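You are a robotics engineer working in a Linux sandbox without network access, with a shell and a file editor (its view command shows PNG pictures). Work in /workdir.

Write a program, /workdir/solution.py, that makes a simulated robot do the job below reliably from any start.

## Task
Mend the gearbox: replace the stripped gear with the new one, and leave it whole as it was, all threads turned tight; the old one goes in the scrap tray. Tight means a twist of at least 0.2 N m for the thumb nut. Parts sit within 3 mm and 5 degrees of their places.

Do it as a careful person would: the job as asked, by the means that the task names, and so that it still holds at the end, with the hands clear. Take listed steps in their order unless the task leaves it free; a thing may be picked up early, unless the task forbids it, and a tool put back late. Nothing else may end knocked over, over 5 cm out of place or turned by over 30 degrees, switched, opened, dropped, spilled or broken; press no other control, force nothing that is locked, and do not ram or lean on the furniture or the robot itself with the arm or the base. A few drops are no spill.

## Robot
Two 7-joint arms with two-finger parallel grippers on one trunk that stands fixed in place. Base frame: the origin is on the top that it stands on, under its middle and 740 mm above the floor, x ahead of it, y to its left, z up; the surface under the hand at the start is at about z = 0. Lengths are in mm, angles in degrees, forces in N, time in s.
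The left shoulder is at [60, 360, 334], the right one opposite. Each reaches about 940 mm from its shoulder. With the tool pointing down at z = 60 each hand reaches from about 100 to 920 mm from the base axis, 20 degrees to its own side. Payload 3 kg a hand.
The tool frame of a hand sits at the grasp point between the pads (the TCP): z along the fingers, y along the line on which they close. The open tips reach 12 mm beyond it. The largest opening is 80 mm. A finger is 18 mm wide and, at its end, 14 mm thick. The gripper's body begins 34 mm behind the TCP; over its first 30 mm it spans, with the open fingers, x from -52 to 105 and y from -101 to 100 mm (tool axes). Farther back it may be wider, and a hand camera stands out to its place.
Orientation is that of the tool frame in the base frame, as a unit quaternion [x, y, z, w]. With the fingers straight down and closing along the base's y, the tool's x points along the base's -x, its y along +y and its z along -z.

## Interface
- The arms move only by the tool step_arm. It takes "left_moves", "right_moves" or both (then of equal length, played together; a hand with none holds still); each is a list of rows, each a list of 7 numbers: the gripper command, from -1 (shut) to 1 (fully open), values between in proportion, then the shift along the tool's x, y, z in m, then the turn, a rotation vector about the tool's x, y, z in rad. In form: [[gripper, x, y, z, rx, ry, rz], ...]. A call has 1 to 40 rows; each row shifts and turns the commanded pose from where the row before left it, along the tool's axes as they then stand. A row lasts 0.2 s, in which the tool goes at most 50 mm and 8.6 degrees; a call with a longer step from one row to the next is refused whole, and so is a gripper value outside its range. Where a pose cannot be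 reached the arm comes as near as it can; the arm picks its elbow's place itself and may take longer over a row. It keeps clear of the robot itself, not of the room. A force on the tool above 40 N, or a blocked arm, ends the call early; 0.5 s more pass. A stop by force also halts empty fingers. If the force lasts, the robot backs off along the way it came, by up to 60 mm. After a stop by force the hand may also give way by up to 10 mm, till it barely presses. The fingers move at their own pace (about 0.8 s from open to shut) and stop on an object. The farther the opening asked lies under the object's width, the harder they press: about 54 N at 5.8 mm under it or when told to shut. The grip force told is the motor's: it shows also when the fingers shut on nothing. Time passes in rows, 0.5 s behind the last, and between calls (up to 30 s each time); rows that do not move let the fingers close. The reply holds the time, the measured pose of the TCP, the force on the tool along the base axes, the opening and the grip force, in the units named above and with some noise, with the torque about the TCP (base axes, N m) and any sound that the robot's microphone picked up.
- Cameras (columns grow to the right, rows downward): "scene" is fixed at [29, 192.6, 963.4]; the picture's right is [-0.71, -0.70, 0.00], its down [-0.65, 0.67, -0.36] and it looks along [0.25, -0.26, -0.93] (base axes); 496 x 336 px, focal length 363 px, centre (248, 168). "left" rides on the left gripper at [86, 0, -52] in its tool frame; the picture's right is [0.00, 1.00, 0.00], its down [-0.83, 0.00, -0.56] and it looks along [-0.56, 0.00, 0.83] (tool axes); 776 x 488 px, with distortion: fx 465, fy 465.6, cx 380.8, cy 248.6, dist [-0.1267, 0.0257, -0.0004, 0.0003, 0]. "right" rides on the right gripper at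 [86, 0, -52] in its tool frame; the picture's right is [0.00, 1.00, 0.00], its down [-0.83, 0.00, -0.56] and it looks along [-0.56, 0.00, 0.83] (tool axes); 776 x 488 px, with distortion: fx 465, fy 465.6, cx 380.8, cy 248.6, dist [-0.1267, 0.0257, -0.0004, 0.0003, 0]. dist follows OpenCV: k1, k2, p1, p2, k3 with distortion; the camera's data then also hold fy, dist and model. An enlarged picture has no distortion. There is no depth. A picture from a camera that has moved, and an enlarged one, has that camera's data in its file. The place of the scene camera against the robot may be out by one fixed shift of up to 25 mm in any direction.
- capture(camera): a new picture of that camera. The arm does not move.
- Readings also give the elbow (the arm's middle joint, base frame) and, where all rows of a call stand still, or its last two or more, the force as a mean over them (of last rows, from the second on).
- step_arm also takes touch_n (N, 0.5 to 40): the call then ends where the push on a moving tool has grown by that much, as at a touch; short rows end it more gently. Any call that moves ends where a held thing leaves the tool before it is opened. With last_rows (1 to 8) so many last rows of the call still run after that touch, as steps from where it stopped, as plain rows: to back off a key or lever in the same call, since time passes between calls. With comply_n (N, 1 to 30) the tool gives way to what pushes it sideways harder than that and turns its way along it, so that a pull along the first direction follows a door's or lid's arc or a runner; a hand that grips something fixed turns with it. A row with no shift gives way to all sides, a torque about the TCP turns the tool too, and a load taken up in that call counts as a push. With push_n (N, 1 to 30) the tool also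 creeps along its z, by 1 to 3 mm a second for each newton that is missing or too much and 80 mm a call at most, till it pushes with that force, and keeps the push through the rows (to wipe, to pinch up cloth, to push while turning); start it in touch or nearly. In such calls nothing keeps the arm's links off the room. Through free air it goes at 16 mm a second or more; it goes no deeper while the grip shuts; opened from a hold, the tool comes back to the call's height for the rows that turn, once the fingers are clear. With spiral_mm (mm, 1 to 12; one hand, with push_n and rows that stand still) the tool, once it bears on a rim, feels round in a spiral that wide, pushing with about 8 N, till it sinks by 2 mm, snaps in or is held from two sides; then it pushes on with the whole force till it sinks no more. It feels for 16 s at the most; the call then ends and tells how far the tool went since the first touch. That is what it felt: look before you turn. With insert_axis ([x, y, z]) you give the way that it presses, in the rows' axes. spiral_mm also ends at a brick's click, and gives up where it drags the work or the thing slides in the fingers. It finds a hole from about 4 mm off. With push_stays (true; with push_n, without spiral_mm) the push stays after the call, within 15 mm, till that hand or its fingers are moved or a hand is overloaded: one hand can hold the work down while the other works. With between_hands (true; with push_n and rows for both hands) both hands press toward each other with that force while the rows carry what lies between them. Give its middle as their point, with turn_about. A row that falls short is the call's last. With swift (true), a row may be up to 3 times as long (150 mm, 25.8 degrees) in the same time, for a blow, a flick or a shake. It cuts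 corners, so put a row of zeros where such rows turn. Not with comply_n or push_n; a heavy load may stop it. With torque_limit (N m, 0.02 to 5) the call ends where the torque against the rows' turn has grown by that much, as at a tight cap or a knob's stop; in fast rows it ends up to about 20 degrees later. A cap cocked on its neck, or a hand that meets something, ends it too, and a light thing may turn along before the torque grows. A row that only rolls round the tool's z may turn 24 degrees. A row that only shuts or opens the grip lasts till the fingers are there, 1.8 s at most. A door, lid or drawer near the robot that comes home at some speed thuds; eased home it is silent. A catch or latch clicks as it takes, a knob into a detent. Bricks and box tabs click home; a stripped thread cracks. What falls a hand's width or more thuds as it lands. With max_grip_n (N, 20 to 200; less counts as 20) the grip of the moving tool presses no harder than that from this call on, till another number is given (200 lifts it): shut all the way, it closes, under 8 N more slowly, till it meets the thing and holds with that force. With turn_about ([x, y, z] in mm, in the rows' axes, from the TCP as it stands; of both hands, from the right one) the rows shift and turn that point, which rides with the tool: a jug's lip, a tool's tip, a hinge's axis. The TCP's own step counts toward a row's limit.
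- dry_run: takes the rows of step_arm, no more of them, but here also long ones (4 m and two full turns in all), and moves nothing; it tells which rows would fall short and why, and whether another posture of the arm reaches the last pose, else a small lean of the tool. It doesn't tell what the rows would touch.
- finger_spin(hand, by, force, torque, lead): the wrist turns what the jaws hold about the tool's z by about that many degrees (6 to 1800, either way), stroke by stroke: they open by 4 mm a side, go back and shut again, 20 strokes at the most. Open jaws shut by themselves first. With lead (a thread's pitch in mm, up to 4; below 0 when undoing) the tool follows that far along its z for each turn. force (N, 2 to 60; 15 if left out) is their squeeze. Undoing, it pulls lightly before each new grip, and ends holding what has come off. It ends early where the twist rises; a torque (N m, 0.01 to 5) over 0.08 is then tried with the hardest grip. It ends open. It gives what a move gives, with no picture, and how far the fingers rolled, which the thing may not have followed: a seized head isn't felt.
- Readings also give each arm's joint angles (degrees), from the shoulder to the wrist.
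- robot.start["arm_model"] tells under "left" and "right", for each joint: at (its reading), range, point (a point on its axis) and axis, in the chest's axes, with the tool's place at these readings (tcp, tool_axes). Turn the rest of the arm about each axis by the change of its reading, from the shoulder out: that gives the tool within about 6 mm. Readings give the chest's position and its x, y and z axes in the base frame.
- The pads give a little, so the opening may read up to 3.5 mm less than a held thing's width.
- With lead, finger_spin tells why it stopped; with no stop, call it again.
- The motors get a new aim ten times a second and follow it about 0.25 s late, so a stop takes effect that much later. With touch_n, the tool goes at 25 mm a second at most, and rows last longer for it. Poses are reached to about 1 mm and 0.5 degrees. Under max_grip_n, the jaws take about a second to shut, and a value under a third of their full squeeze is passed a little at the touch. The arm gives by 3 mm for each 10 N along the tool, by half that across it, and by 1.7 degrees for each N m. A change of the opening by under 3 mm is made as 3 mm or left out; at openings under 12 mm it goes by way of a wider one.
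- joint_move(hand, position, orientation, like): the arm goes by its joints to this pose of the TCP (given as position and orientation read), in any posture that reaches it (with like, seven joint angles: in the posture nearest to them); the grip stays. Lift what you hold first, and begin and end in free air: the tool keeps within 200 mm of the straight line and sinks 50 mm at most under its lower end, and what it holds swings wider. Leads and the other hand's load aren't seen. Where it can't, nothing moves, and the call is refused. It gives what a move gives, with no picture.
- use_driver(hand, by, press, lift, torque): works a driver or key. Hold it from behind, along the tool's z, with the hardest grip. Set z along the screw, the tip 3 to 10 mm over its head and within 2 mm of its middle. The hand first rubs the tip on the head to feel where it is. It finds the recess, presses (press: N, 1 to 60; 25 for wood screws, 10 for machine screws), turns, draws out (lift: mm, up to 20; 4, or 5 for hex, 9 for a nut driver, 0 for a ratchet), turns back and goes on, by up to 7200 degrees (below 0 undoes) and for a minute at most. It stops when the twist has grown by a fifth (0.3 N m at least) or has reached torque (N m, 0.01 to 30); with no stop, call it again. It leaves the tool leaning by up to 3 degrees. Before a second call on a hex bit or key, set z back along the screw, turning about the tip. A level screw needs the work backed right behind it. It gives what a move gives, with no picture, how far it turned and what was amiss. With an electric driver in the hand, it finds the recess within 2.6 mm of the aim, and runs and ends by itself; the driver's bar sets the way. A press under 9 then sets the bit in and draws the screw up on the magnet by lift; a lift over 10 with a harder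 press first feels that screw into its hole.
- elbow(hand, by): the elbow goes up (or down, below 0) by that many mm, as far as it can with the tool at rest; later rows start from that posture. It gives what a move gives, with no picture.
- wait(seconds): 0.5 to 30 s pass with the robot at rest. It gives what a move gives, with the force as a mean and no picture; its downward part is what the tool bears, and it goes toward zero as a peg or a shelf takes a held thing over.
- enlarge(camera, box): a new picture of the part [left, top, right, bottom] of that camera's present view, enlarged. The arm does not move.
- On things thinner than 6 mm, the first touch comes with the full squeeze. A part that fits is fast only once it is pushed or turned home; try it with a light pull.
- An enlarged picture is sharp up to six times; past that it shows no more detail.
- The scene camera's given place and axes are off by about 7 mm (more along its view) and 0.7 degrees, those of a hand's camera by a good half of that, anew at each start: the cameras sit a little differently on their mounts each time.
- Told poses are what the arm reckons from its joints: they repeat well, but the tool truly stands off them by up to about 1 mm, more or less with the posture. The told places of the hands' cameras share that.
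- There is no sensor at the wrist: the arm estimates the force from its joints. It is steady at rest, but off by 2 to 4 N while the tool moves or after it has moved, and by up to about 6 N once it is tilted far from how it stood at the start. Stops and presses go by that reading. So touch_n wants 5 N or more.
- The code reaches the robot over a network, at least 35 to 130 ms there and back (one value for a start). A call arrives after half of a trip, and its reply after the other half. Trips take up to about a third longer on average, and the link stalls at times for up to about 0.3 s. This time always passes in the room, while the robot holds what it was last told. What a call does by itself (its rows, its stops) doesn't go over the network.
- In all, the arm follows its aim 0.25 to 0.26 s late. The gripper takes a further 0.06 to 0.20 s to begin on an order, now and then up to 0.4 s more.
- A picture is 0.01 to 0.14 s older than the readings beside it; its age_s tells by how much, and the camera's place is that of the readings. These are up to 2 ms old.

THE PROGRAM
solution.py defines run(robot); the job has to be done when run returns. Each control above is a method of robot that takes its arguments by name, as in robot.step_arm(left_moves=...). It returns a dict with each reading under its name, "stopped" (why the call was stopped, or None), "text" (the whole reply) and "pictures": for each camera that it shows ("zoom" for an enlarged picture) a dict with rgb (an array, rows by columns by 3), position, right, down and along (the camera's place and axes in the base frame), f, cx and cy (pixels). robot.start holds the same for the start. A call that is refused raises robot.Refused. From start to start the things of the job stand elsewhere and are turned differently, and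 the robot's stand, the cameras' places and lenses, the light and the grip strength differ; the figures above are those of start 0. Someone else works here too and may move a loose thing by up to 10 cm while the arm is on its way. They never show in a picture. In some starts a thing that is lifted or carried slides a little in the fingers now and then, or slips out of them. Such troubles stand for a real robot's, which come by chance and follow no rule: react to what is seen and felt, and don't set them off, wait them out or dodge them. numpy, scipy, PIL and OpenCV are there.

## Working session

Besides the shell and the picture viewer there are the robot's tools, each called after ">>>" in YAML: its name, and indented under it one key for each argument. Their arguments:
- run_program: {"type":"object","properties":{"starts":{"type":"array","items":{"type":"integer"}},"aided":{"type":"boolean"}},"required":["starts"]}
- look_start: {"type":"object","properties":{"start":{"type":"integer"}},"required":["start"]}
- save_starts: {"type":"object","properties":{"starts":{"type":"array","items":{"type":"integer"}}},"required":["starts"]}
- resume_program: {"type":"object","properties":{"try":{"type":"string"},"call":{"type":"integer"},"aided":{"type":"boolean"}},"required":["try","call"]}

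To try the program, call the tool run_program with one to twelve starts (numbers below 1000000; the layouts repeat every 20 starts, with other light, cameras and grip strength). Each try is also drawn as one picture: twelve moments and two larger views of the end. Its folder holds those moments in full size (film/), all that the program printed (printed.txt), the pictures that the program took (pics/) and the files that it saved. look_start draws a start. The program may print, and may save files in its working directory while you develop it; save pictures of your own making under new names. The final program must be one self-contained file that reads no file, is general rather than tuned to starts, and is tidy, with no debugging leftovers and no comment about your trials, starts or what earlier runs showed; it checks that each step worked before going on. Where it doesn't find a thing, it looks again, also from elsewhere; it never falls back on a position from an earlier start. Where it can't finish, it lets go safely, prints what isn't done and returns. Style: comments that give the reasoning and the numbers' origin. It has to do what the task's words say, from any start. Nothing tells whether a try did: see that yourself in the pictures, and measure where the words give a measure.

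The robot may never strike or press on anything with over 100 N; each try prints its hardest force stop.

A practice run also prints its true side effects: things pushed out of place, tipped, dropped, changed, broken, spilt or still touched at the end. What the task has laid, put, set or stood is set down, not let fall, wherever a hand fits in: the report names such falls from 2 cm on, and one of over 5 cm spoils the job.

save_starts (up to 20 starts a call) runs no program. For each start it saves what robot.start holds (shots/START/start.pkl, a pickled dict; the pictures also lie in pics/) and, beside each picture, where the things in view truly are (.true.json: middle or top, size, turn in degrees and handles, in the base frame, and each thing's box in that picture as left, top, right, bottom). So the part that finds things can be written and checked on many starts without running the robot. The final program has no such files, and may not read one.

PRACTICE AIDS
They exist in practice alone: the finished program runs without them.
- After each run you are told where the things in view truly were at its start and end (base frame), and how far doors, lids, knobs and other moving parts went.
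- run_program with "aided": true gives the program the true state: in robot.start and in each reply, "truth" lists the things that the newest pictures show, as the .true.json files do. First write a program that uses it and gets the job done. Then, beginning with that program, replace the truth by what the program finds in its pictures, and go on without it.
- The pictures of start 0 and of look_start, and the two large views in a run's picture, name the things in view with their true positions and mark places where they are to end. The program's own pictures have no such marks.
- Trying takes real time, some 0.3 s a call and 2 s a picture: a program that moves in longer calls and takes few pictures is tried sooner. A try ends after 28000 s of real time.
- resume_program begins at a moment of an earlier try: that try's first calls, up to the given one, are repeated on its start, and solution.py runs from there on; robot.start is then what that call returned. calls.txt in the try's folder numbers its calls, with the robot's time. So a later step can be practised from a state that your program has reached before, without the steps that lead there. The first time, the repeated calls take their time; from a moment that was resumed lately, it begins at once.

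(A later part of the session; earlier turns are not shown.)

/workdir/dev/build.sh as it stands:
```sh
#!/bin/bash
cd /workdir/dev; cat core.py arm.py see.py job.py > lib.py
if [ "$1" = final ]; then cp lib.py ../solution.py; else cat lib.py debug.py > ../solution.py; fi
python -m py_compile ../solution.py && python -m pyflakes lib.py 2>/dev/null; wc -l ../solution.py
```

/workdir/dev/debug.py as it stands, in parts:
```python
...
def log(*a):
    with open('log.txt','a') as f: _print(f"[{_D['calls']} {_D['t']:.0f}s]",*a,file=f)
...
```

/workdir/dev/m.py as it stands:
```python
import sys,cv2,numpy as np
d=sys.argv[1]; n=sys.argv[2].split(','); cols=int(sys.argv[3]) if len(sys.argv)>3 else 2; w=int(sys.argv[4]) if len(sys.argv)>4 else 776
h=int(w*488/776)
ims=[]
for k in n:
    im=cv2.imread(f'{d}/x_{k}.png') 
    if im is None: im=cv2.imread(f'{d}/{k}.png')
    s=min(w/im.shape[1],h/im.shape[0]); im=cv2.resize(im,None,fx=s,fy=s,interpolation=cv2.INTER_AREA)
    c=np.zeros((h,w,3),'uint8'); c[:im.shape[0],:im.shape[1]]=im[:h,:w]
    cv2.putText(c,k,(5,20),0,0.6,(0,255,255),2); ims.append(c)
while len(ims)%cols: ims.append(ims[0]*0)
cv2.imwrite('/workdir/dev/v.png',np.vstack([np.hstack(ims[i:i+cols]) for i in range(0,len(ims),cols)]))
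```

```bash
cd /workdir/runs/020_start0 && grep -v '^\[[0-9]* [0-9]*s\]    ' log.txt | cut -c1-230 | grep -v LOOK | head -150
```

```text
[0 0s] SURVEY
[0 0s] PARK
[2 4s] SEARCH gearbox leaflet
[4 7s]   find gearbox True [0.71] at [287.  19.  40.] err [-4.5  3.5  1.3] yaw 0.4 tilt 0.9/0   1.7s
[4 7s]   find leaflet True [0.64] at [510.  94. 132.] err [-33.2  76.5  -0.7] yaw 90.6 tilt 63.0/0   0.8s
[4 7s] CALIBRATE
[6 12s]   see_box gearbox True [0.75, 'red[0.75]', 'str[0.57]', 'blu[0.72]', 'gre[0.67]', 'cov[0.7]', 'thu[0.8]', 'thu[0.77]'] at [288.  18.  40.] err [-3.   1.8  1.4] yaw 0.6 tilt 1.1/0   0.6s
[8 16s]   see_box gearbox True [0.73, 'red[0.73]', 'str[0.7]', 'blu[0.57]', 'gre[0.7]', 'cov[0.56]', 'thu[0.0]', 'thu[0.83]'] at [292.  20.  40.] err [0.6 3.9 0.7] yaw 0.3 tilt 0.7/0   0.6s
[10 20s]   see_box gearbox True [0.74, 'red[0.73]', 'str[0.69]', 'blu[0.77]', 'gre[0.62]', 'cov[0.63]', 'thu[0.0]', 'thu[0.77]'] at [294.  17.  40.] err [3.2 1.5 1.3] yaw 0.4 tilt 0.5/0   0.6s
[12 23s]   see_box gearbox True [0.73, 'red[0.72]', 'str[0.78]', 'blu[0.74]', 'gre[0.67]', 'cov[0.68]', 'thu[0.72]', 'thu[0.61]'] at [293.  14.  40.] err [ 2.2 -2.1  0.6] yaw 0.7 tilt 0.9/0   0.7s
[12 23s] SEARCH scrap tray gear board new gear leaflet
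[14 31s]   find scrap tray True [0.76] at [281. 287.  -2.] err [ -6.3 -13.3  -6.4] yaw 90.1 tilt 0.9/None   0.5s
[14 31s]   find gear board True [0.71] at [ 286.6 -222.8   11. ] tilt 0.2   0.6s
[14 31s]   find new gear True [0.78, 0.33, 0.2, 0.31] at [ 249. -217.   22.] err [ 0.7 -1.3 -2.1] yaw 0.4 tilt 0.4/0   1.7s
[14 31s]   find leaflet True [0.77] at [515.  35. 131.] err [-27.7  18.4  -1.6] yaw 93.0 tilt 63.0/0   0.9s
[14 31s] SET_ASIDE thumb nut
[14 31s] UNSCREW thumb nut
[16 41s]   see_box gearbox True [0.72, 'red[0.0]', 'str[0.69]', 'blu[0.74]', 'gre[0.72]', 'cov[0.67]', 'thu[0.0]', 'thu[0.66]'] at [291.  17.  39.] err [0.  0.7 0.3] yaw 0.7 tilt 0.2/0   0.5s
[16 41s]   see_fitted thumb nut True [0.67] at [280. -85.  73.] err [0.8 0.5 1.1] yaw 0.0 tilt 0.2/0 h -0.2  0.0s
[18 44s] STROKE_RANGE thumb nut
[18 44s]   -> [-228.7   11.3]
[20 48s] STROKE_RANGE thumb nut
[20 48s]   -> [-228.7   11.3]
[42 131s] PICK_UP thumb nut
[45 133s]   see_held thumb nut True [0.85] at [280. -84.  88.] err [-0.3 -0.3  1.3] yaw 0.0 tilt 0.4/0  [  -0.3    0.   -15.1   -0.3    0.3 -102.1] 0.1s
[45 133s] SET_DOWN thumb nut
[47 139s] FEEL_DOWN
[49 142s]   -> 2.9
[52 144s]   see_loose thumb nut True [0.85] at [ 140. -112.    7.] err [-0.3  0.5  0.2] yaw 0.0 tilt 0.5/0   0.2s
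[52 144s] SET_ASIDE thumb nut
[52 144s] PARK
[54 152s] CALIBRATE
[56 155s]   see_box gearbox True [0.8, 'red[0.77]', 'str[0.66]', 'blu[0.69]', 'gre[0.53]', 'cov[0.89]', 'thu[0.88]'] at [288.  15.  34.] err [-3.4 -1.7 -5.4] yaw -0.5 tilt 0.9/0   0.7s
[58 158s]   see_box gearbox True [0.74, 'red[0.71]', 'str[0.61]', 'blu[0.78]', 'gre[0.78]', 'cov[0.54]', 'thu[0.77]'] at [289.  14.  33.] err [-1.5 -2.7 -6. ] yaw -0.1 tilt 0.8/0   0.6s
[60 162s]   see_box gearbox True [0.8, 'red[0.77]', 'str[0.68]', 'blu[0.81]', 'gre[0.82]', 'cov[0.71]', 'thu[0.64]'] at [294.  15.  34.] err [ 2.6 -2.  -4.9] yaw -0.2 tilt 1.1/0   0.6s
[62 166s]   see_box gearbox True [0.77, 'red[0.76]', 'str[0.75]', 'blu[0.65]', 'gre[0.69]', 'cov[0.75]', 'thu[0.63]'] at [292.  18.  33.] err [ 0.6  1.4 -6. ] yaw 0.0 tilt 0.5/0   0.7s
[62 166s] UNSCREW thumb nut
[64 170s]   see_box gearbox True [0.76, 'red[0.75]', 'str[0.76]', 'blu[0.7]', 'gre[0.0]', 'cov[0.69]', 'thu[0.66]'] at [290.  17.  38.] err [-1.  -0.  -0.6] yaw -0.6 tilt 0.4/0   0.4s
[64 170s]   see_fitted thumb nut True [0.65] at [302. 118.  72.] err [-1.1  0.4 -0.5] yaw 0.0 tilt 0.4/0 h 0.2  0.0s
[66 173s] STROKE_RANGE thumb nut
[66 173s]   -> [-11.8 228.2]
[68 177s] STROKE_RANGE thumb nut
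[68 177s]   -> [-11.8 228.2]
[90 255s] PICK_UP thumb nut
[93 258s]   see_held thumb nut True [0.86] at [303. 119.  89.] err [-0.6  1.4  0.8] yaw -0.0 tilt 0.4/0  [ -1.6  -0.1 -14.    0.1   0.4  40.5] 0.1s
[93 258s] SET_DOWN thumb nut
[94 260s] PRINT the thumb nut slipped out of the fingers; trying again
[96 263s] SET_ASIDE thumb nut
[96 263s] SEARCH thumb nut
[98 269s]   find thumb nut True [0.85, 0.46, 0.54, 0.43] at [194. 145.  15.] err [ 2.  -4.4  7.7] yaw -0.0 tilt 11.5/180   0.5s
[100 273s]   see_loose thumb nut False [0.11] at [194. 145.  15.] err [-60.  -14.4   7.7] yaw -0.0 tilt 11.5/180   0.1s
[100 273s] SEARCH thumb nut
[102 277s]   find thumb nut True [0.84, 0.43, 0.4, 0.49] at [283. 163.   8.] err [-0.3 -0.3  1.1] yaw 0.0 tilt 20.2/180   0.5s
[102 277s] PRINT the thumb nut had moved; trying again
[103 278s] SET_ASIDE thumb nut
[105 283s]   see_loose thumb nut False [0.3] at [283. 163.   8.] err [-0.3 -0.3  1.1] yaw 0.0 tilt 20.2/180   0.1s
[105 283s] SEARCH thumb nut
[107 288s]   find thumb nut True [0.84, 0.41, 0.57, 0.36] at [283. 160.   8.] err [ 0.  -3.4  1.1] yaw 0.0 tilt 4.4/180   0.5s
[107 288s] PRINT the thumb nut had moved; trying again
[108 289s] SET_ASIDE thumb nut
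[110 293s]   see_loose thumb nut True [0.67] at [281. 162.   4.] err [-1.6 -1.2 -2.9] yaw 0.0 tilt 3.3/180   0.2s
[113 297s] PICK_UP thumb nut
[116 301s]   see_held thumb nut True [0.55] at [281. 161.  25.] err [-0.8 -3.5 -2. ] yaw 0.0 tilt 2.3/179  [ -0.7   0.  -16.3   1.1  -2.6 -89.1] 0.1s
[116 301s] SET_DOWN thumb nut
[118 305s] FEEL_DOWN
[119 307s]   -> -1.1
[122 310s]   see_loose thumb nut True [0.67] at [153. 156.   6.] err [-1.2 -2.  -1.4] yaw 0.0 tilt 28.7/180   0.2s
[122 310s] SET_ASIDE cover
[124 312s]   see_box gearbox True [0.8, 'red[0.75]', 'str[0.82]', 'blu[0.82]', 'gre[0.8]', 'cov[0.75]'] at [290.  17.  39.] err [-0.6  0.1 -0.2] yaw -0.1 tilt 0.4/0   0.5s
[124 312s]   see_fitted cover True [0.75] at [291.  17.  70.] err [-0.5  0.3 -0.2] yaw -0.1 tilt 0.4/0 h -0.2  0.0s
[126 316s] PICK_UP cover
[129 319s]   see_held cover True [0.82] at [289.  17.  90.] err [-2.1  0.9 -0.6] yaw -0.4 tilt 0.6/0  [  1.8   2.6 -20.1   0.   -0.4  89.6] 0.1s
[129 319s] SET_DOWN cover
[131 330s] FEEL_DOWN
[132 332s]   -> -0.3
[135 334s]   see_loose cover True [0.85] at [ 419. -225.   10.] err [-1.  -0.6  0. ] yaw 0.6 tilt 0.4/0   0.2s
[135 334s] SET_ASIDE blue gear
[137 339s]   see_box gearbox True [0.82, 'red[0.86]', 'str[0.84]', 'blu[0.91]', 'gre[0.84]'] at [291.  17.  39.] err [-0.2 -0.2  0.2] yaw -0.1 tilt 0.4/0   0.4s
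[137 339s]   see_fitted blue gear True [0.91] at [289.  -0.  50.] err [-0.  -0.5  0.8] yaw 8.0 tilt 0.4/0 h -0.0  0.0s
[139 342s] PICK_UP blue gear
[142 346s]   see_held blue gear True [0.88] at [288.  -0.  78.] err [-0.7 -0.2  0.8] yaw -8.1 tilt 0.4/0  [  0.2  -0.3 -23.5   0.2   0.4 126.7] 0.2s
[142 346s] SET_DOWN blue gear
[144 351s] FEEL_DOWN
[145 353s]   -> 0.5
[148 356s]   see_loose blue gear True [0.92] at [140.  56.  10.] err [-0.7 -0.1  0.4] yaw 8.0 tilt 0.1/0   0.4s
[148 356s] SCRAP stripped gear
[150 358s]   see_box gearbox True [0.81, 'red[0.85]', 'str[0.85]', 'gre[0.82]'] at [290.  17.  39.] err [-0.5  0.1 -0.1] yaw -0.2 tilt 0.4/0   0.3s
[150 358s]   see_fitted stripped gear True [0.85] at [293.  39.  44.] err [-3.1  0.5  0.3] yaw -0.3 tilt 0.4/0 h 0.1  0.0s
[152 361s] PICK_UP stripped gear
[156 368s]   see_held stripped gear True [0.8, 0.8] at [281. 287. 150.] err [-3.5  2.6  0. ] yaw -0.3 tilt 0.1/0  [  0.8  -0.2 -33.9  -0.2   0.1 104.6] 0.3s
[156 368s]   see_tray scrap tray True [0.83] at [284. 303.  -3.] err [-3.   2.6 -6.7] yaw 89.4 tilt 1.4/None   0.1s
[156 368s] SET_DOWN stripped gear
[158 372s] FEEL_DOWN
[159 374s]   -> 0.3
[162 376s]   see_loose stripped gear True [0.84, 0.84] at [284. 303.  20.] err [-3.2  1.5  0.6] yaw -0.2 tilt 0.1/0   0.6s
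[162 376s] REFIT new gear
[162 376s] PARK
[166 391s]   see_loose new gear True [0.87, 0.87] at [ 248. -216.   25.] err [0.3 0.3 0.7] yaw 0.3 tilt 0.1/0   0.6s
[168 395s] PICK_UP new gear
[170 398s] SLIDE_ON new gear
[172 402s]   see_held new gear True [0.83, 0.83] at [293.  40.  91.] err [-0.3  0.   0.4] yaw 0.3 tilt 0.8/1  [   0.4   -0.2  -33.3   -0.7   -0.3 -159.9] 0.3s
[172 402s]   see_box gearbox True [0.77, 'red[0.89]', 'gre[0.87]'] at [291.  17.  39.] err [-0.1  0.1 -0.2] yaw 0.0 tilt 0.2/0   0.2s
[174 404s] FEEL_DOWN
[175 409s]   -> 0.4
[179 412s]   see_box gearbox True [0.8, 'red[0.86]', 'new[0.89]', 'gre[0.86]'] at [291.  17.  39.] err [ 0.2  0.4 -0.4] yaw 0.1 tilt 0.1/0   0.3s
[179 412s]   see_fitted new gear True [0.89] at [294.  40.  44.] err [0.5 0.8 0.1] yaw 0.0 tilt 0.1/0 h 0.2  0.0s
[179 412s] REFIT blue gear
[179 412s] PARK
[183 429s]   see_loose blue gear True [0.92] at [140.  56.  10.] err [-1.  -0.1  0.2] yaw 8.1 tilt 0.2/0   0.4s
[185 433s] PICK_UP blue gear
[187 436s] SLIDE_ON blue gear
[189 440s]   see_held blue gear True [0.9] at [289.   0.  86.] err [-0.8  0.1  0.4] yaw -7.9 tilt 0.1/0  [  0.1  -0.2 -22.8   0.2   0.3 166.4] 0.1s
[189 440s]   see_box gearbox True [0.77, 'red[0.85]', 'new[0.79]', 'gre[0.86]'] at [291.  17.  39.] err [-0.4 -0.1 -0.1] yaw -0.3 tilt 0.3/0   0.3s
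[191 442s] FEEL_DOWN
[192 446s]   -> 0.2
[195 448s]   see_box gearbox True [0.8, 'red[0.87]', 'new[0.84]', 'blu[0.91]', 'gre[0.83]'] at [290.  17.  39.] err [-0.6 -0.1 -0.2] yaw -0.1 tilt 0.5/0   0.4s
[195 448s]   see_fitted blue gear True [0.91] at [289.  -0.  49.] err [-0.4 -0.4  0.5] yaw -8.0 tilt 0.5/0 h -0.0  0.0s
[195 448s] REFIT cover
[197 454s]   see_loose cover True [0.84] at [ 419. -225.   10.] err [-0.7 -0.8 -0.1] yaw 0.5 tilt 0.4/0   0.2s
[199 457s] PICK_UP cover
[201 460s] SLIDE_ON cover
[203 465s]   see_held cover True [0.87] at [290.  17.  98.] err [-1.   0.5 -0.6] yaw 0.5 tilt 0.2/0  [  1.1   2.4 -19.4  -0.3  -0.   89.9] 0.1s
[203 465s]   see_box gearbox True [0.8, 'red[0.86]', 'new[0.85]', 'blu[0.88]', 'gre[0.87]'] at [290.  17.  38.] err [-0.6  0.3 -0.6] yaw -0.1 tilt 0.4/0   0.4s
[205 468s] FEEL_DOWN
[206 471s]   -> 0.4
[209 473s]   see_box gearbox True [0.77, 'red[0.76]', 'new[0.83]', 'blu[0.79]', 'gre[0.75]', 'cov[0.7]'] at [290.  17.  39.] err [-0.7 -0.  -0.5] yaw 0.0 tilt 0.7/0   0.5s
[209 473s]   see_fitted cover True [0.71] at [290.  17.  70.] err [-0.6  0.3 -0.5] yaw 0.0 tilt 0.7/0 h -0.0  0.0s
[209 473s] SCREW_ON thumb nut
[211 479s]   see_loose thumb nut True [0.71] at [152. 158.   3.] err [-1.5 -0.5 -4.3] yaw -0.0 tilt 0.4/180   0.1s
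[213 484s]   see_loose thumb nut True [0.68] at [154. 156.   4.] err [-0.2 -1.9 -2.7] yaw -0.0 tilt 2.8/180   0.2s
[215 487s] PICK_UP thumb nut
[217 490s] PRINT the thumb nut slipped out of the fingers; trying again
[219 494s] SCREW_ON thumb nut
[219 494s] SEARCH thumb nut
[221 498s]   find thumb nut True [0.84, 0.46, 0.42, 0.41] at [145. 155.  14.] err [ 2.7 -3.1  7.1] yaw 0.0 tilt 18.6/180   0.5s
[223 502s]   see_loose thumb nut True [0.74] at [141. 157.   4.] err [-1.4 -0.7 -3.4] yaw 0.0 tilt 1.1/180   0.2s
[225 507s]   see_loose thumb nut True [0.69] at [143. 156.   6.] err [ 1.5 -2.1 -1.1] yaw -0.0 tilt 20.4/180   0.2s
[227 511s]   see_loose thumb nut True [0.74] at [141. 158.   3.] err [-0.9 -0.4 -4.3] yaw 0.0 tilt 0.4/180   0.2s
[229 515s] PICK_UP thumb nut
[231 518s] SLIDE_ON thumb nut
[233 523s]   see_held thumb nut True [0.56] at [303. 119.  96.] err [ 1.9 -0.3 -0.9] yaw -0.0 tilt 1.9/179  [ -1.8  -0.1 -14.7   0.   -1.5 -11.4] 0.1s
[233 523s]   see_box gearbox True [0.76, 'red[0.8]', 'new[0.83]', 'blu[0.71]', 'gre[0.0]', 'cov[0.69]'] at [290.  17.  39.] err [-1.1 -0.3  0. ] yaw -0.3 tilt 0.1/0   0.4s
[235 526s] FEEL_DOWN
[237 529s]   -> 4.3
[239 536s] STROKE_RANGE thumb nut
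[239 536s]   -> [-11.8 228.2]
[241 542s] PRINT the fingers missed the thumb nut; trying again
[243 545s] SCREW_ON thumb nut
[245 551s]   see_box gearbox True [0.68, 'red[0.72]', 'new[0.81]', 'blu[0.74]', 'gre[0.67]', 'cov[0.62]', 'thu[0.23]'] at [290.  17.  39.] err [-1.4 -0.4 -0.2] yaw -0.3 tilt 0.3/0   0.5s
[245 551s]   see_fitted thumb nut False [0.23] at [301. 118.  78.] err [-1.2  0.1  5.8] yaw 0.0 tilt 0.3/180 h 0.2  0.0s
```

```bash
cd /workdir/runs/020_start0 && grep -E '^\[(8[6-9]|9[0-6]|21[3-7]|23[4-9]|24[01]) ' log.txt | cut -c1-260; grep LOOK log.txt | sed -n '14,26p' | tr '\n' ' '; sed -n '90,97p' calls.txt | cut -c1-300; cd /workdir; python dev/m.py runs/020_start0 v014,v015,v016,v017,v018,v019,v020,v021,v022 3 620
```

```text
[86 241s]    r n=13 {'max_grip_n': 25} [300.4 117.4  85.5] yaw -136.8 tilt 0.1 w 23.4 F [-3.4  0.3  0.8] j [  26   28   35  129  -31   32 -139] 
[87 245s]    r n=12  [301.2 118.1  86.1] yaw -6.8 tilt 0.2 w 33.2 F [-3.   0.2  0.8] j [ 72  23  -8 130   6  28  66] 
[88 248s]    r n=13 {'max_grip_n': 25} [302.1 118.3  85.6] yaw -136.7 tilt 0.3 w 23.4 F [-3.3 -0.3  0. ] j [  25   28   36  128  -31   32 -139] 
[89 252s]    r n=12  [302.1 118.4  85.1] yaw -6.9 tilt 0.3 w 33.2 F [-1.6 -1.   0.3] j [ 71  23  -7 130   7  28  65] 
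[90 255s]    r n=13 {'max_grip_n': 25} [301.  117.9  85.9] yaw -136.9 tilt 0.4 w 24.1 F [-3.4 -1.4 -0.4] j [  27   28   34  128  -30   32 -139] 
[90 255s] PICK_UP thumb nut
[91 257s]    r n=1 {'max_grip_n': 40} [301.1 117.9  85.9] yaw -137.1 tilt 0.4 w 24.1 F [-2.9 -2.5 -0.2] j [  27   28   34  128  -30   32 -139] 
[92 258s]    r n=3 {'touch_n': 10} [302.3 118.3  95.8] yaw -137.4 tilt 0.3 w 24.1 F [-1.4  0.7 -1.5] j [  26   26   35  129  -28   33 -140] 
[93 258s] LOOK 15
[93 258s]   see_held thumb nut True [0.86] at [303. 119.  89.] err [-0.6  1.4  0.8] yaw -0.0 tilt 0.4/0  [ -1.6  -0.1 -14.    0.1   0.4  40.5] 0.1s
[93 258s] SET_DOWN thumb nut
[94 260s]    r n=18  [271.9 130.  114.3] yaw -162.9 tilt 0.2 w 0.0 F [-1.3 -0.6 -0.8] j [  31   22   34  130  -23   34 -114] STOP stopped in row 5 (right hand): the held thing left the tool; the commanded pose is now the measured one
[94 260s] PRINT the thumb nut slipped out of the fingers; trying again
[95 262s]    r n=1  [271.8 130.  114.2] yaw -162.8 tilt 0.2 w 26.9 F [-1.5 -0.8 -0.9] j [  31   22   34  130  -23   34 -115] 
[96 263s]    r n=3  [271.6 129.8 140.4] yaw -162.8 tilt 0.2 w 26.9 F [-2.3  0.4 -0.4] j [  29   19   37  130  -19   36 -117] 
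[96 263s] SET_ASIDE thumb nut
[96 263s] SEARCH thumb nut
[213 484s] LOOK 43
[213 484s]   see_loose thumb nut True [0.68] at [154. 156.   4.] err [-0.2 -1.9 -2.7] yaw -0.0 tilt 2.8/180   0.2s
[214 485s]    r n=2  [153.8 157.5  34.5] yaw 119.9 tilt 2.9 w 33.9 F [-2.   0.2  1.9] j [ 69  30  10 128 -13  26 -31] 
[215 487s]    r n=6 {'touch_n': 8} [153.6 156.2  13. ] yaw 119.9 tilt 2.8 w 33.9 F [-0.8 -1.3  3.8] j [ 70  33   9 128 -14  23 -30] 
[215 487s] PICK_UP thumb nut
[216 488s]    r n=1 {'max_grip_n': 40} [153.9 156.7  13. ] yaw 119.9 tilt 2.7 w 23.1 F [-0.9 -0.4  3.9] j [ 69  33   9 128 -14  23 -30] 
[217 490s]    r n=6 {'touch_n': 10} [153.8 156.6  32.4] yaw 119.9 tilt 2.7 w 10.5 F [-2.5 -0.3 -1.2] j [ 69  30  10 128 -13  25 -31] STOP stopped in row 6 (right hand): the held thing left the tool; the commanded pose is now the measured one
[217 490s] PRINT the thumb nut slipped out of the fingers; trying again
[234 525s]    r n=3  [298.8 119.2  94. ] yaw 165.1 tilt 1.5 w 23.1 F [-1.6  0.1  1.1] j [ 57  21   6 130  -8  29 -95] 
[235 526s]    r n=1  [299.3 118.6  94.5] yaw 165.5 tilt 1.7 w 23.1 F [-1.6  0.6  0.6] j [ 57  21   6 130  -8  28 -96] 
[235 526s] FEEL_DOWN
[236 528s]    r n=6 {'touch_n': 6} [299.3 118.6  90.2] yaw 165.4 tilt 1.7 w 23.1 F [-1.5  1.   1. ] j [ 57  22   6 130  -8  28 -95] STOP stopped in row 4 (right hand): the force on the tool changed by as much as was asked; the commanded pose now l
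[237 529s]    r n=4 {'touch_n': 9} [299.3 118.6  90.2] yaw 164.9 tilt 1.7 w 23.1 F [-1.4  0.9  1.5] j [ 57  22   6 130  -8  28 -95] STOP stopped in row 4 (right hand): the force on the tool changed by as much as was asked; the commanded pose now l
[237 529s]   -> 4.3
[238 535s]    r n=2 {'push_n': 6, 'spiral_mm': 3} [302.9 117.2  78.5] yaw 164.9 tilt 0.7 w 23.1 F [-3.1  0.   0.5] j [ 55  24   7 130  -8  27 -96] STOP stopped in row 2 (right hand): it sank and bears again, or is held from two sides; the commanded pose is now
[239 536s]    r n=1  [302.9 117.1  78.4] yaw 164.9 tilt 0.7 w 33.2 F [-2.7 -0.5 -0.1] j [ 55  24   7 130  -8  27 -96] 
[239 536s] STROKE_RANGE thumb nut
[239 536s]   -> [-11.8 228.2]
[240 538s]    r n=4  [302.8 116.7  78.5] yaw -140.6 tilt 1.1 w 33.2 F [-1.6 -0.2  0.3] j [  43   25   18  130  -19   28 -143] 
[241 542s]    r n=13 {'max_grip_n': 25} [301.4 118.9  86. ] yaw -3.0 tilt 0.3 w 12.9 F [-2.2 -1.4  3.1] j [ 87  24 -22 129  19  30  53] 
[241 542s] PRINT the fingers missed the thumb nut; trying again
[64 170s] LOOK 14 [93 258s] LOOK 15 [98 269s] LOOK 16 [100 273s] LOOK 17 [102 277s] LOOK 18 [105 283s] LOOK 19 [107 288s] LOOK 20 [110 293s] LOOK 21 [116 301s] LOOK 22 [122 310s] LOOK 23 [124 312s] LOOK 24 [129 319s] LOOK 25 [135 334s] LOOK 26 90 255.4 s step_arm
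91 256.7 s step_arm
92 257.9 s step_arm
93 258.0 s capture
94 260.3 s step_arm
95 261.6 s step_arm
96 262.9 s step_arm
97 269.1 s step_arm[ WARN:0@0.009] global loadsave.cpp:275 findDecoder imread_('runs/020_start0/x_v014.png'): can't open/read file: check file path/integrity
[ WARN:0@0.024] global loadsave.cpp:275 findDecoder imread_('runs/020_start0/x_v015.png'): can't open/read file: check file path/integrity
[ WARN:0@0.035] global loadsave.cpp:275 findDecoder imread_('runs/020_start0/x_v016.png'): can't open/read file: check file path/integrity
[ WARN:0@0.045] global loadsave.cpp:275 findDecoder imread_('runs/020_start0/x_v017.png'): can't open/read file: check file path/integrity
[ WARN:0@0.054] global loadsave.cpp:275 findDecoder imread_('runs/020_start0/x_v018.png'): can't open/read file: check file path/integrity
[ WARN:0@0.064] global loadsave.cpp:275 findDecoder imread_('runs/020_start0/x_v019.png'): can't open/read file: check file path/integrity
[ WARN:0@0.075] global loadsave.cpp:275 findDecoder imread_('runs/020_start0/x_v020.png'): can't open/read file: check file path/integrity
[ WARN:0@0.085] global loadsave.cpp:275 findDecoder imread_('runs/020_start0/x_v021.png'): can't open/read file: check file path/integrity
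[ WARN:0@0.094] global loadsave.cpp:275 findDecoder imread_('runs/020_start0/x_v022.png'): can't open/read file: check file path/integrity
```

View /workdir/dev/v.png

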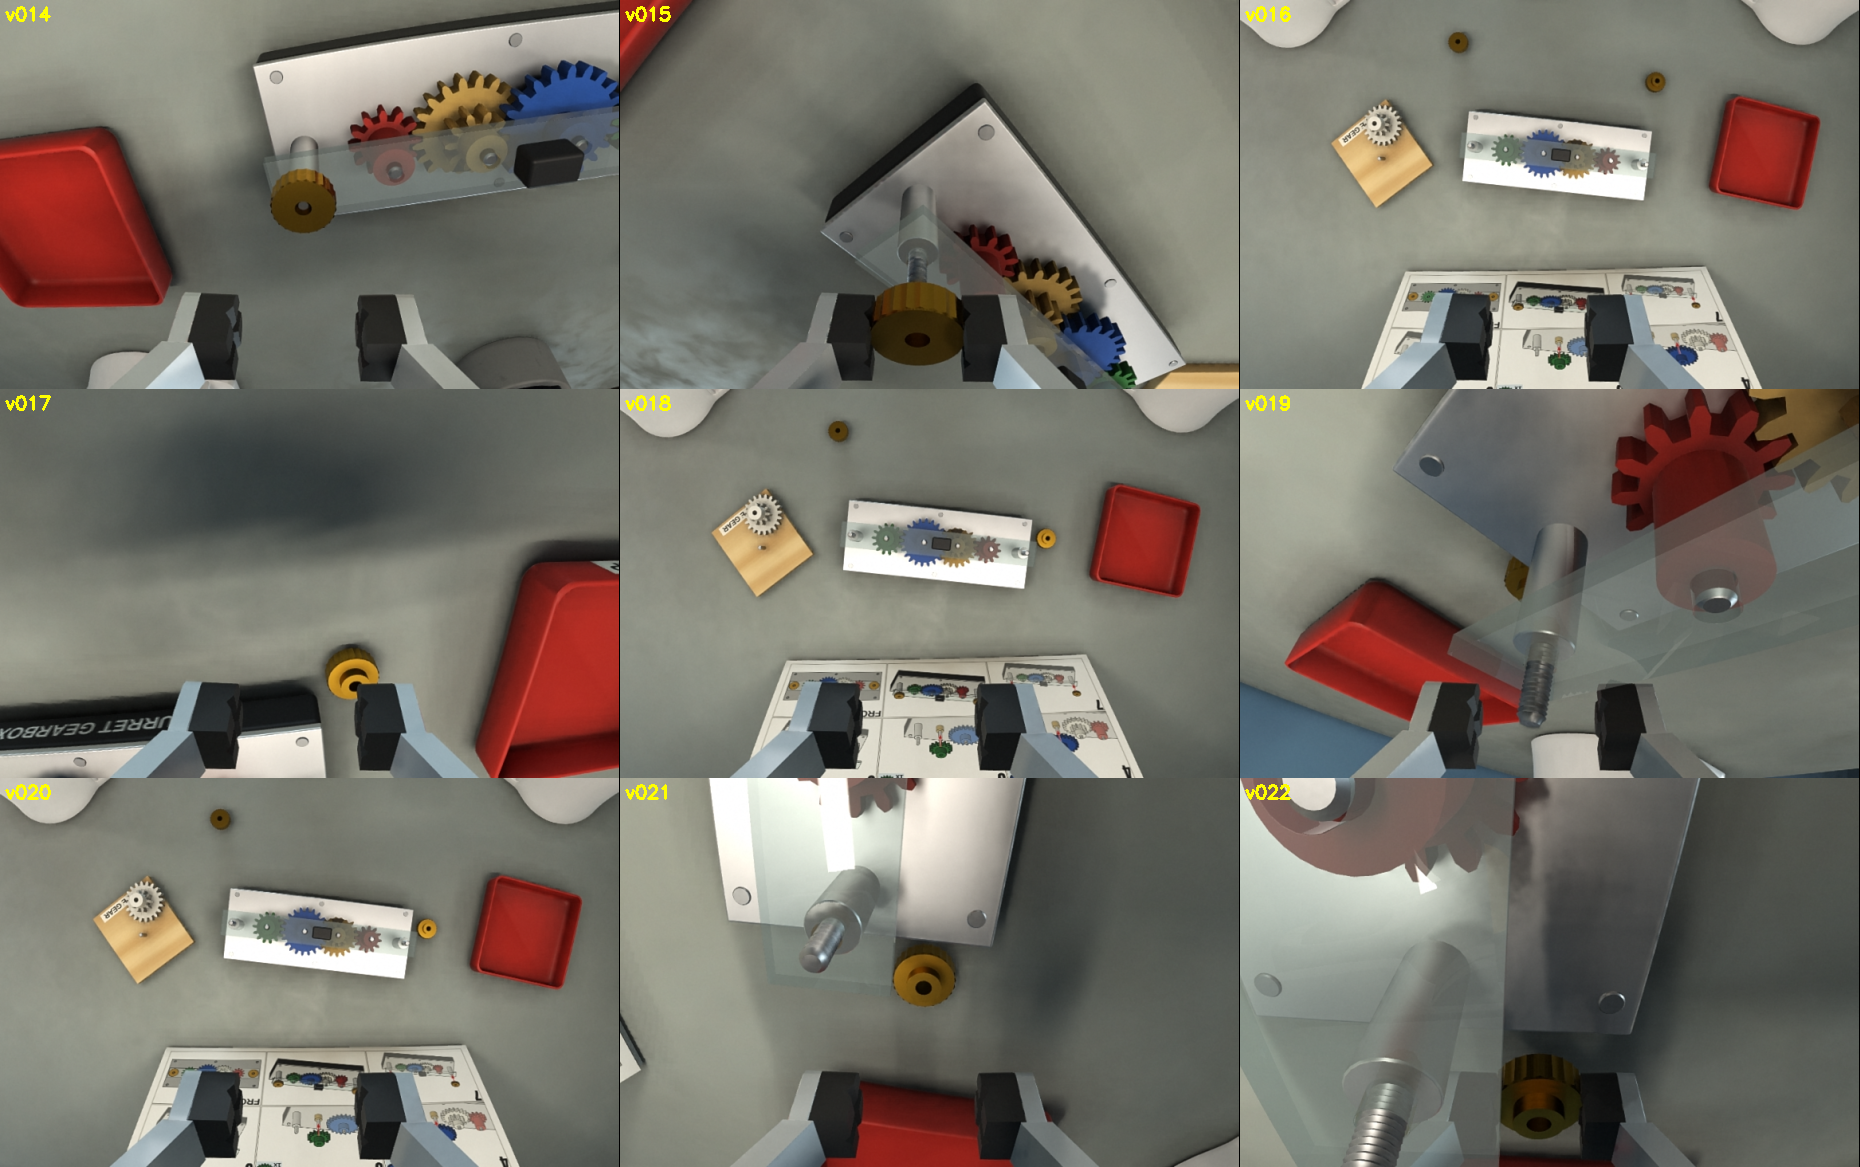

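```bash
cd /workdir/runs && grep -E '^\[(4[5-9]|5[0-1]) ' 020_start0/log.txt | cut -c1-200; for s in 2 5; do echo == $s; grep -E -A6 'FEEL_DOWN' 020_start$s/log.txt | grep -e '->' | tr '\n' ' '; grep -E 'torque_limit|TEXT|spiral' 020_start$s/log.txt | cut -c1-210; done
```

```text
[45 133s] LOOK 8
[45 133s]   see_held thumb nut True [0.85] at [280. -84.  88.] err [-0.3 -0.3  1.3] yaw 0.0 tilt 0.4/0  [  -0.3    0.   -15.1   -0.3    0.3 -102.1] 0.1s
[45 133s] SET_DOWN thumb nut
[46 137s]    l n=14  [ 140.2 -112.1   60.3] yaw -77.7 tilt 0.5 w 23.1 F [-2.1  0.4 -0.5] j [ 64  21  14 140 -14  19  13] 
[47 139s]    l n=3  [ 140.3 -112.2   24.7] yaw -78.1 tilt 0.2 w 23.1 F [0.4 0.3 0.4] j [ 67  27  10 139 -18  16  15] 
[47 139s] FEEL_DOWN
[48 140s]    l n=7 {'touch_n': 6} [ 139.8 -112.6   18. ] yaw -78.1 tilt 0.7 w 23.1 F [-1.  -0.6  0.1] j [ 68  28   9 139 -18  14  16] STOP stopped in row 6 (left hand): the force on the tool changed b
[49 142s]    l n=3 {'touch_n': 9} [ 140.2 -112.5   18. ] yaw -77.7 tilt 0.2 w 23.1 F [-1.8  1.1  0.3] j [ 67  28  10 138 -18  15  16] STOP stopped in row 3 (left hand): the force on the tool changed b
[49 142s]   -> 2.9
[50 143s]    l n=1  [ 140.2 -112.5   17.9] yaw -77.7 tilt 0.2 w 33.2 F [-1.7  0.9 -0.4] j [ 67  28  10 138 -18  15  16] 
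[51 144s]    l n=4  [ 139.2 -111.9   77.8] yaw -77.7 tilt 0.2 w 33.2 F [-1.3  0.4 -0.2] j [ 63  18  16 141 -12  22  12] 
== 2
[48 144s]   -> 1.4 [85 253s]   -> 1.3 [98 279s]   -> 0.1 [111 302s]   -> 1.1 [135 346s]   -> 0.8 [152 385s]   -> 0.5 [167 408s]   -> 0.2 [181 434s]   -> -1.0 [195 454s]   -> -0.0 [196 455s]   -> [-226.9   13.1] [239 567s]   -> 6.3 [220 540s]    l n=16 {'max_grip_n': 60, 'torque_limit': 0.4} [269.3 -33.2  80.5] yaw -95.3 tilt 0.1 w 23.1 F [-0.6 -0.1  1.9] j [ 28  16  30 147 -22  21 -18] STOP stopped in row 6 (left hand): the torque grew b
[222 543s]    l n=16 {'max_grip_n': 60, 'torque_limit': 0.4} [270.1 -33.9  81.4] yaw -98.4 tilt 0.2 w 23.1 F [ 0.4 -0.9 -1.4] j [ 28  16  30 146 -22  21 -20] STOP stopped in row 7 (left hand): the torque grew b
[240 574s]    l n=2 {'push_n': 6, 'spiral_mm': 3} [362.3 148.   87.4] yaw -36.1 tilt 0.8 w 23.1 F [0.8 0.9 1.2] j [  1   4  32 162  -8  14   5] STOP stopped in row 2 (left hand): it sank and bears again, or is 
[265 658s]    l n=16 {'max_grip_n': 60, 'torque_limit': 0.4} [362.1 148.2  79.8] yaw -67.2 tilt 0.0 w 23.1 F [0.1 0.8 0.2] j [  9   6  24 161 -10  14 -25] STOP stopped in row 6 (left hand): the torque grew by t
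[267 661s]    l n=16 {'max_grip_n': 60, 'torque_limit': 0.4} [361.8 148.1  80.8] yaw -67.7 tilt 0.2 w 23.1 F [-0.2  0.6 -0.9] j [  9   6  24 161  -9  14 -26] STOP stopped in row 6 (left hand): the torque grew b
== 5
[52 146s]   -> 0.1 [100 272s]   -> 1.3 [113 294s]   -> 0.7 [126 314s]   -> 0.9 [140 336s]   -> 0.7 [157 374s]   -> 0.6 [174 400s]   -> 0.1 [192 436s]   -> -0.4 [207 456s]   -> 7.1 [251 583s]   -> -0.4 [252 584s]   -> [-228.2   11.8] [208 460s]    r n=2 {'push_n': 6, 'spiral_mm': 3} [300.5  84.5  89.1] yaw 169.8 tilt 1.9 w 23.1 F [-1.4 -0.3  1.4] j [ 17  26  42 134 -38  31 -81] STOP stopped in row 2 (right hand): it sank and bears again, or
[233 546s]    r n=16 {'max_grip_n': 60, 'torque_limit': 0.4} [298.9  85.8  80.1] yaw 100.7 tilt 0.3 w 23.1 F [-1.8 -0.2  0.4] j [ 30  23  29 135 -25  26 -21] STOP stopped in row 12 (right hand): the torque grew
[235 552s]    r n=16 {'max_grip_n': 60, 'torque_limit': 0.4} [299.5  84.5  79.9] yaw 95.4 tilt 0.1 w 23.1 F [ 0.  -0.3 -0.3] j [ 31  23  28 135 -24  26 -17] STOP stopped in row 14 (right hand): the torque grew 
[276 672s]    l n=16 {'max_grip_n': 60, 'torque_limit': 0.4} [ 300.3 -117.7   80.6] yaw -117.0 tilt 0.1 w 23.1 F [-1.4 -2.3 -0.6] j [ 18  32  43 128 -40  34 -26] STOP stopped in row 14 (left hand): the torque g
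[278 675s]    l n=16 {'max_grip_n': 60, 'torque_limit': 0.4} [ 300.2 -117.8   79.9] yaw -89.4 tilt 0.1 w 23.8 F [-1.4 -0.4 -0.4] j [ 23  30  38 128 -35  32  -2] STOP stopped in row 4 (left hand): the torque gre
```

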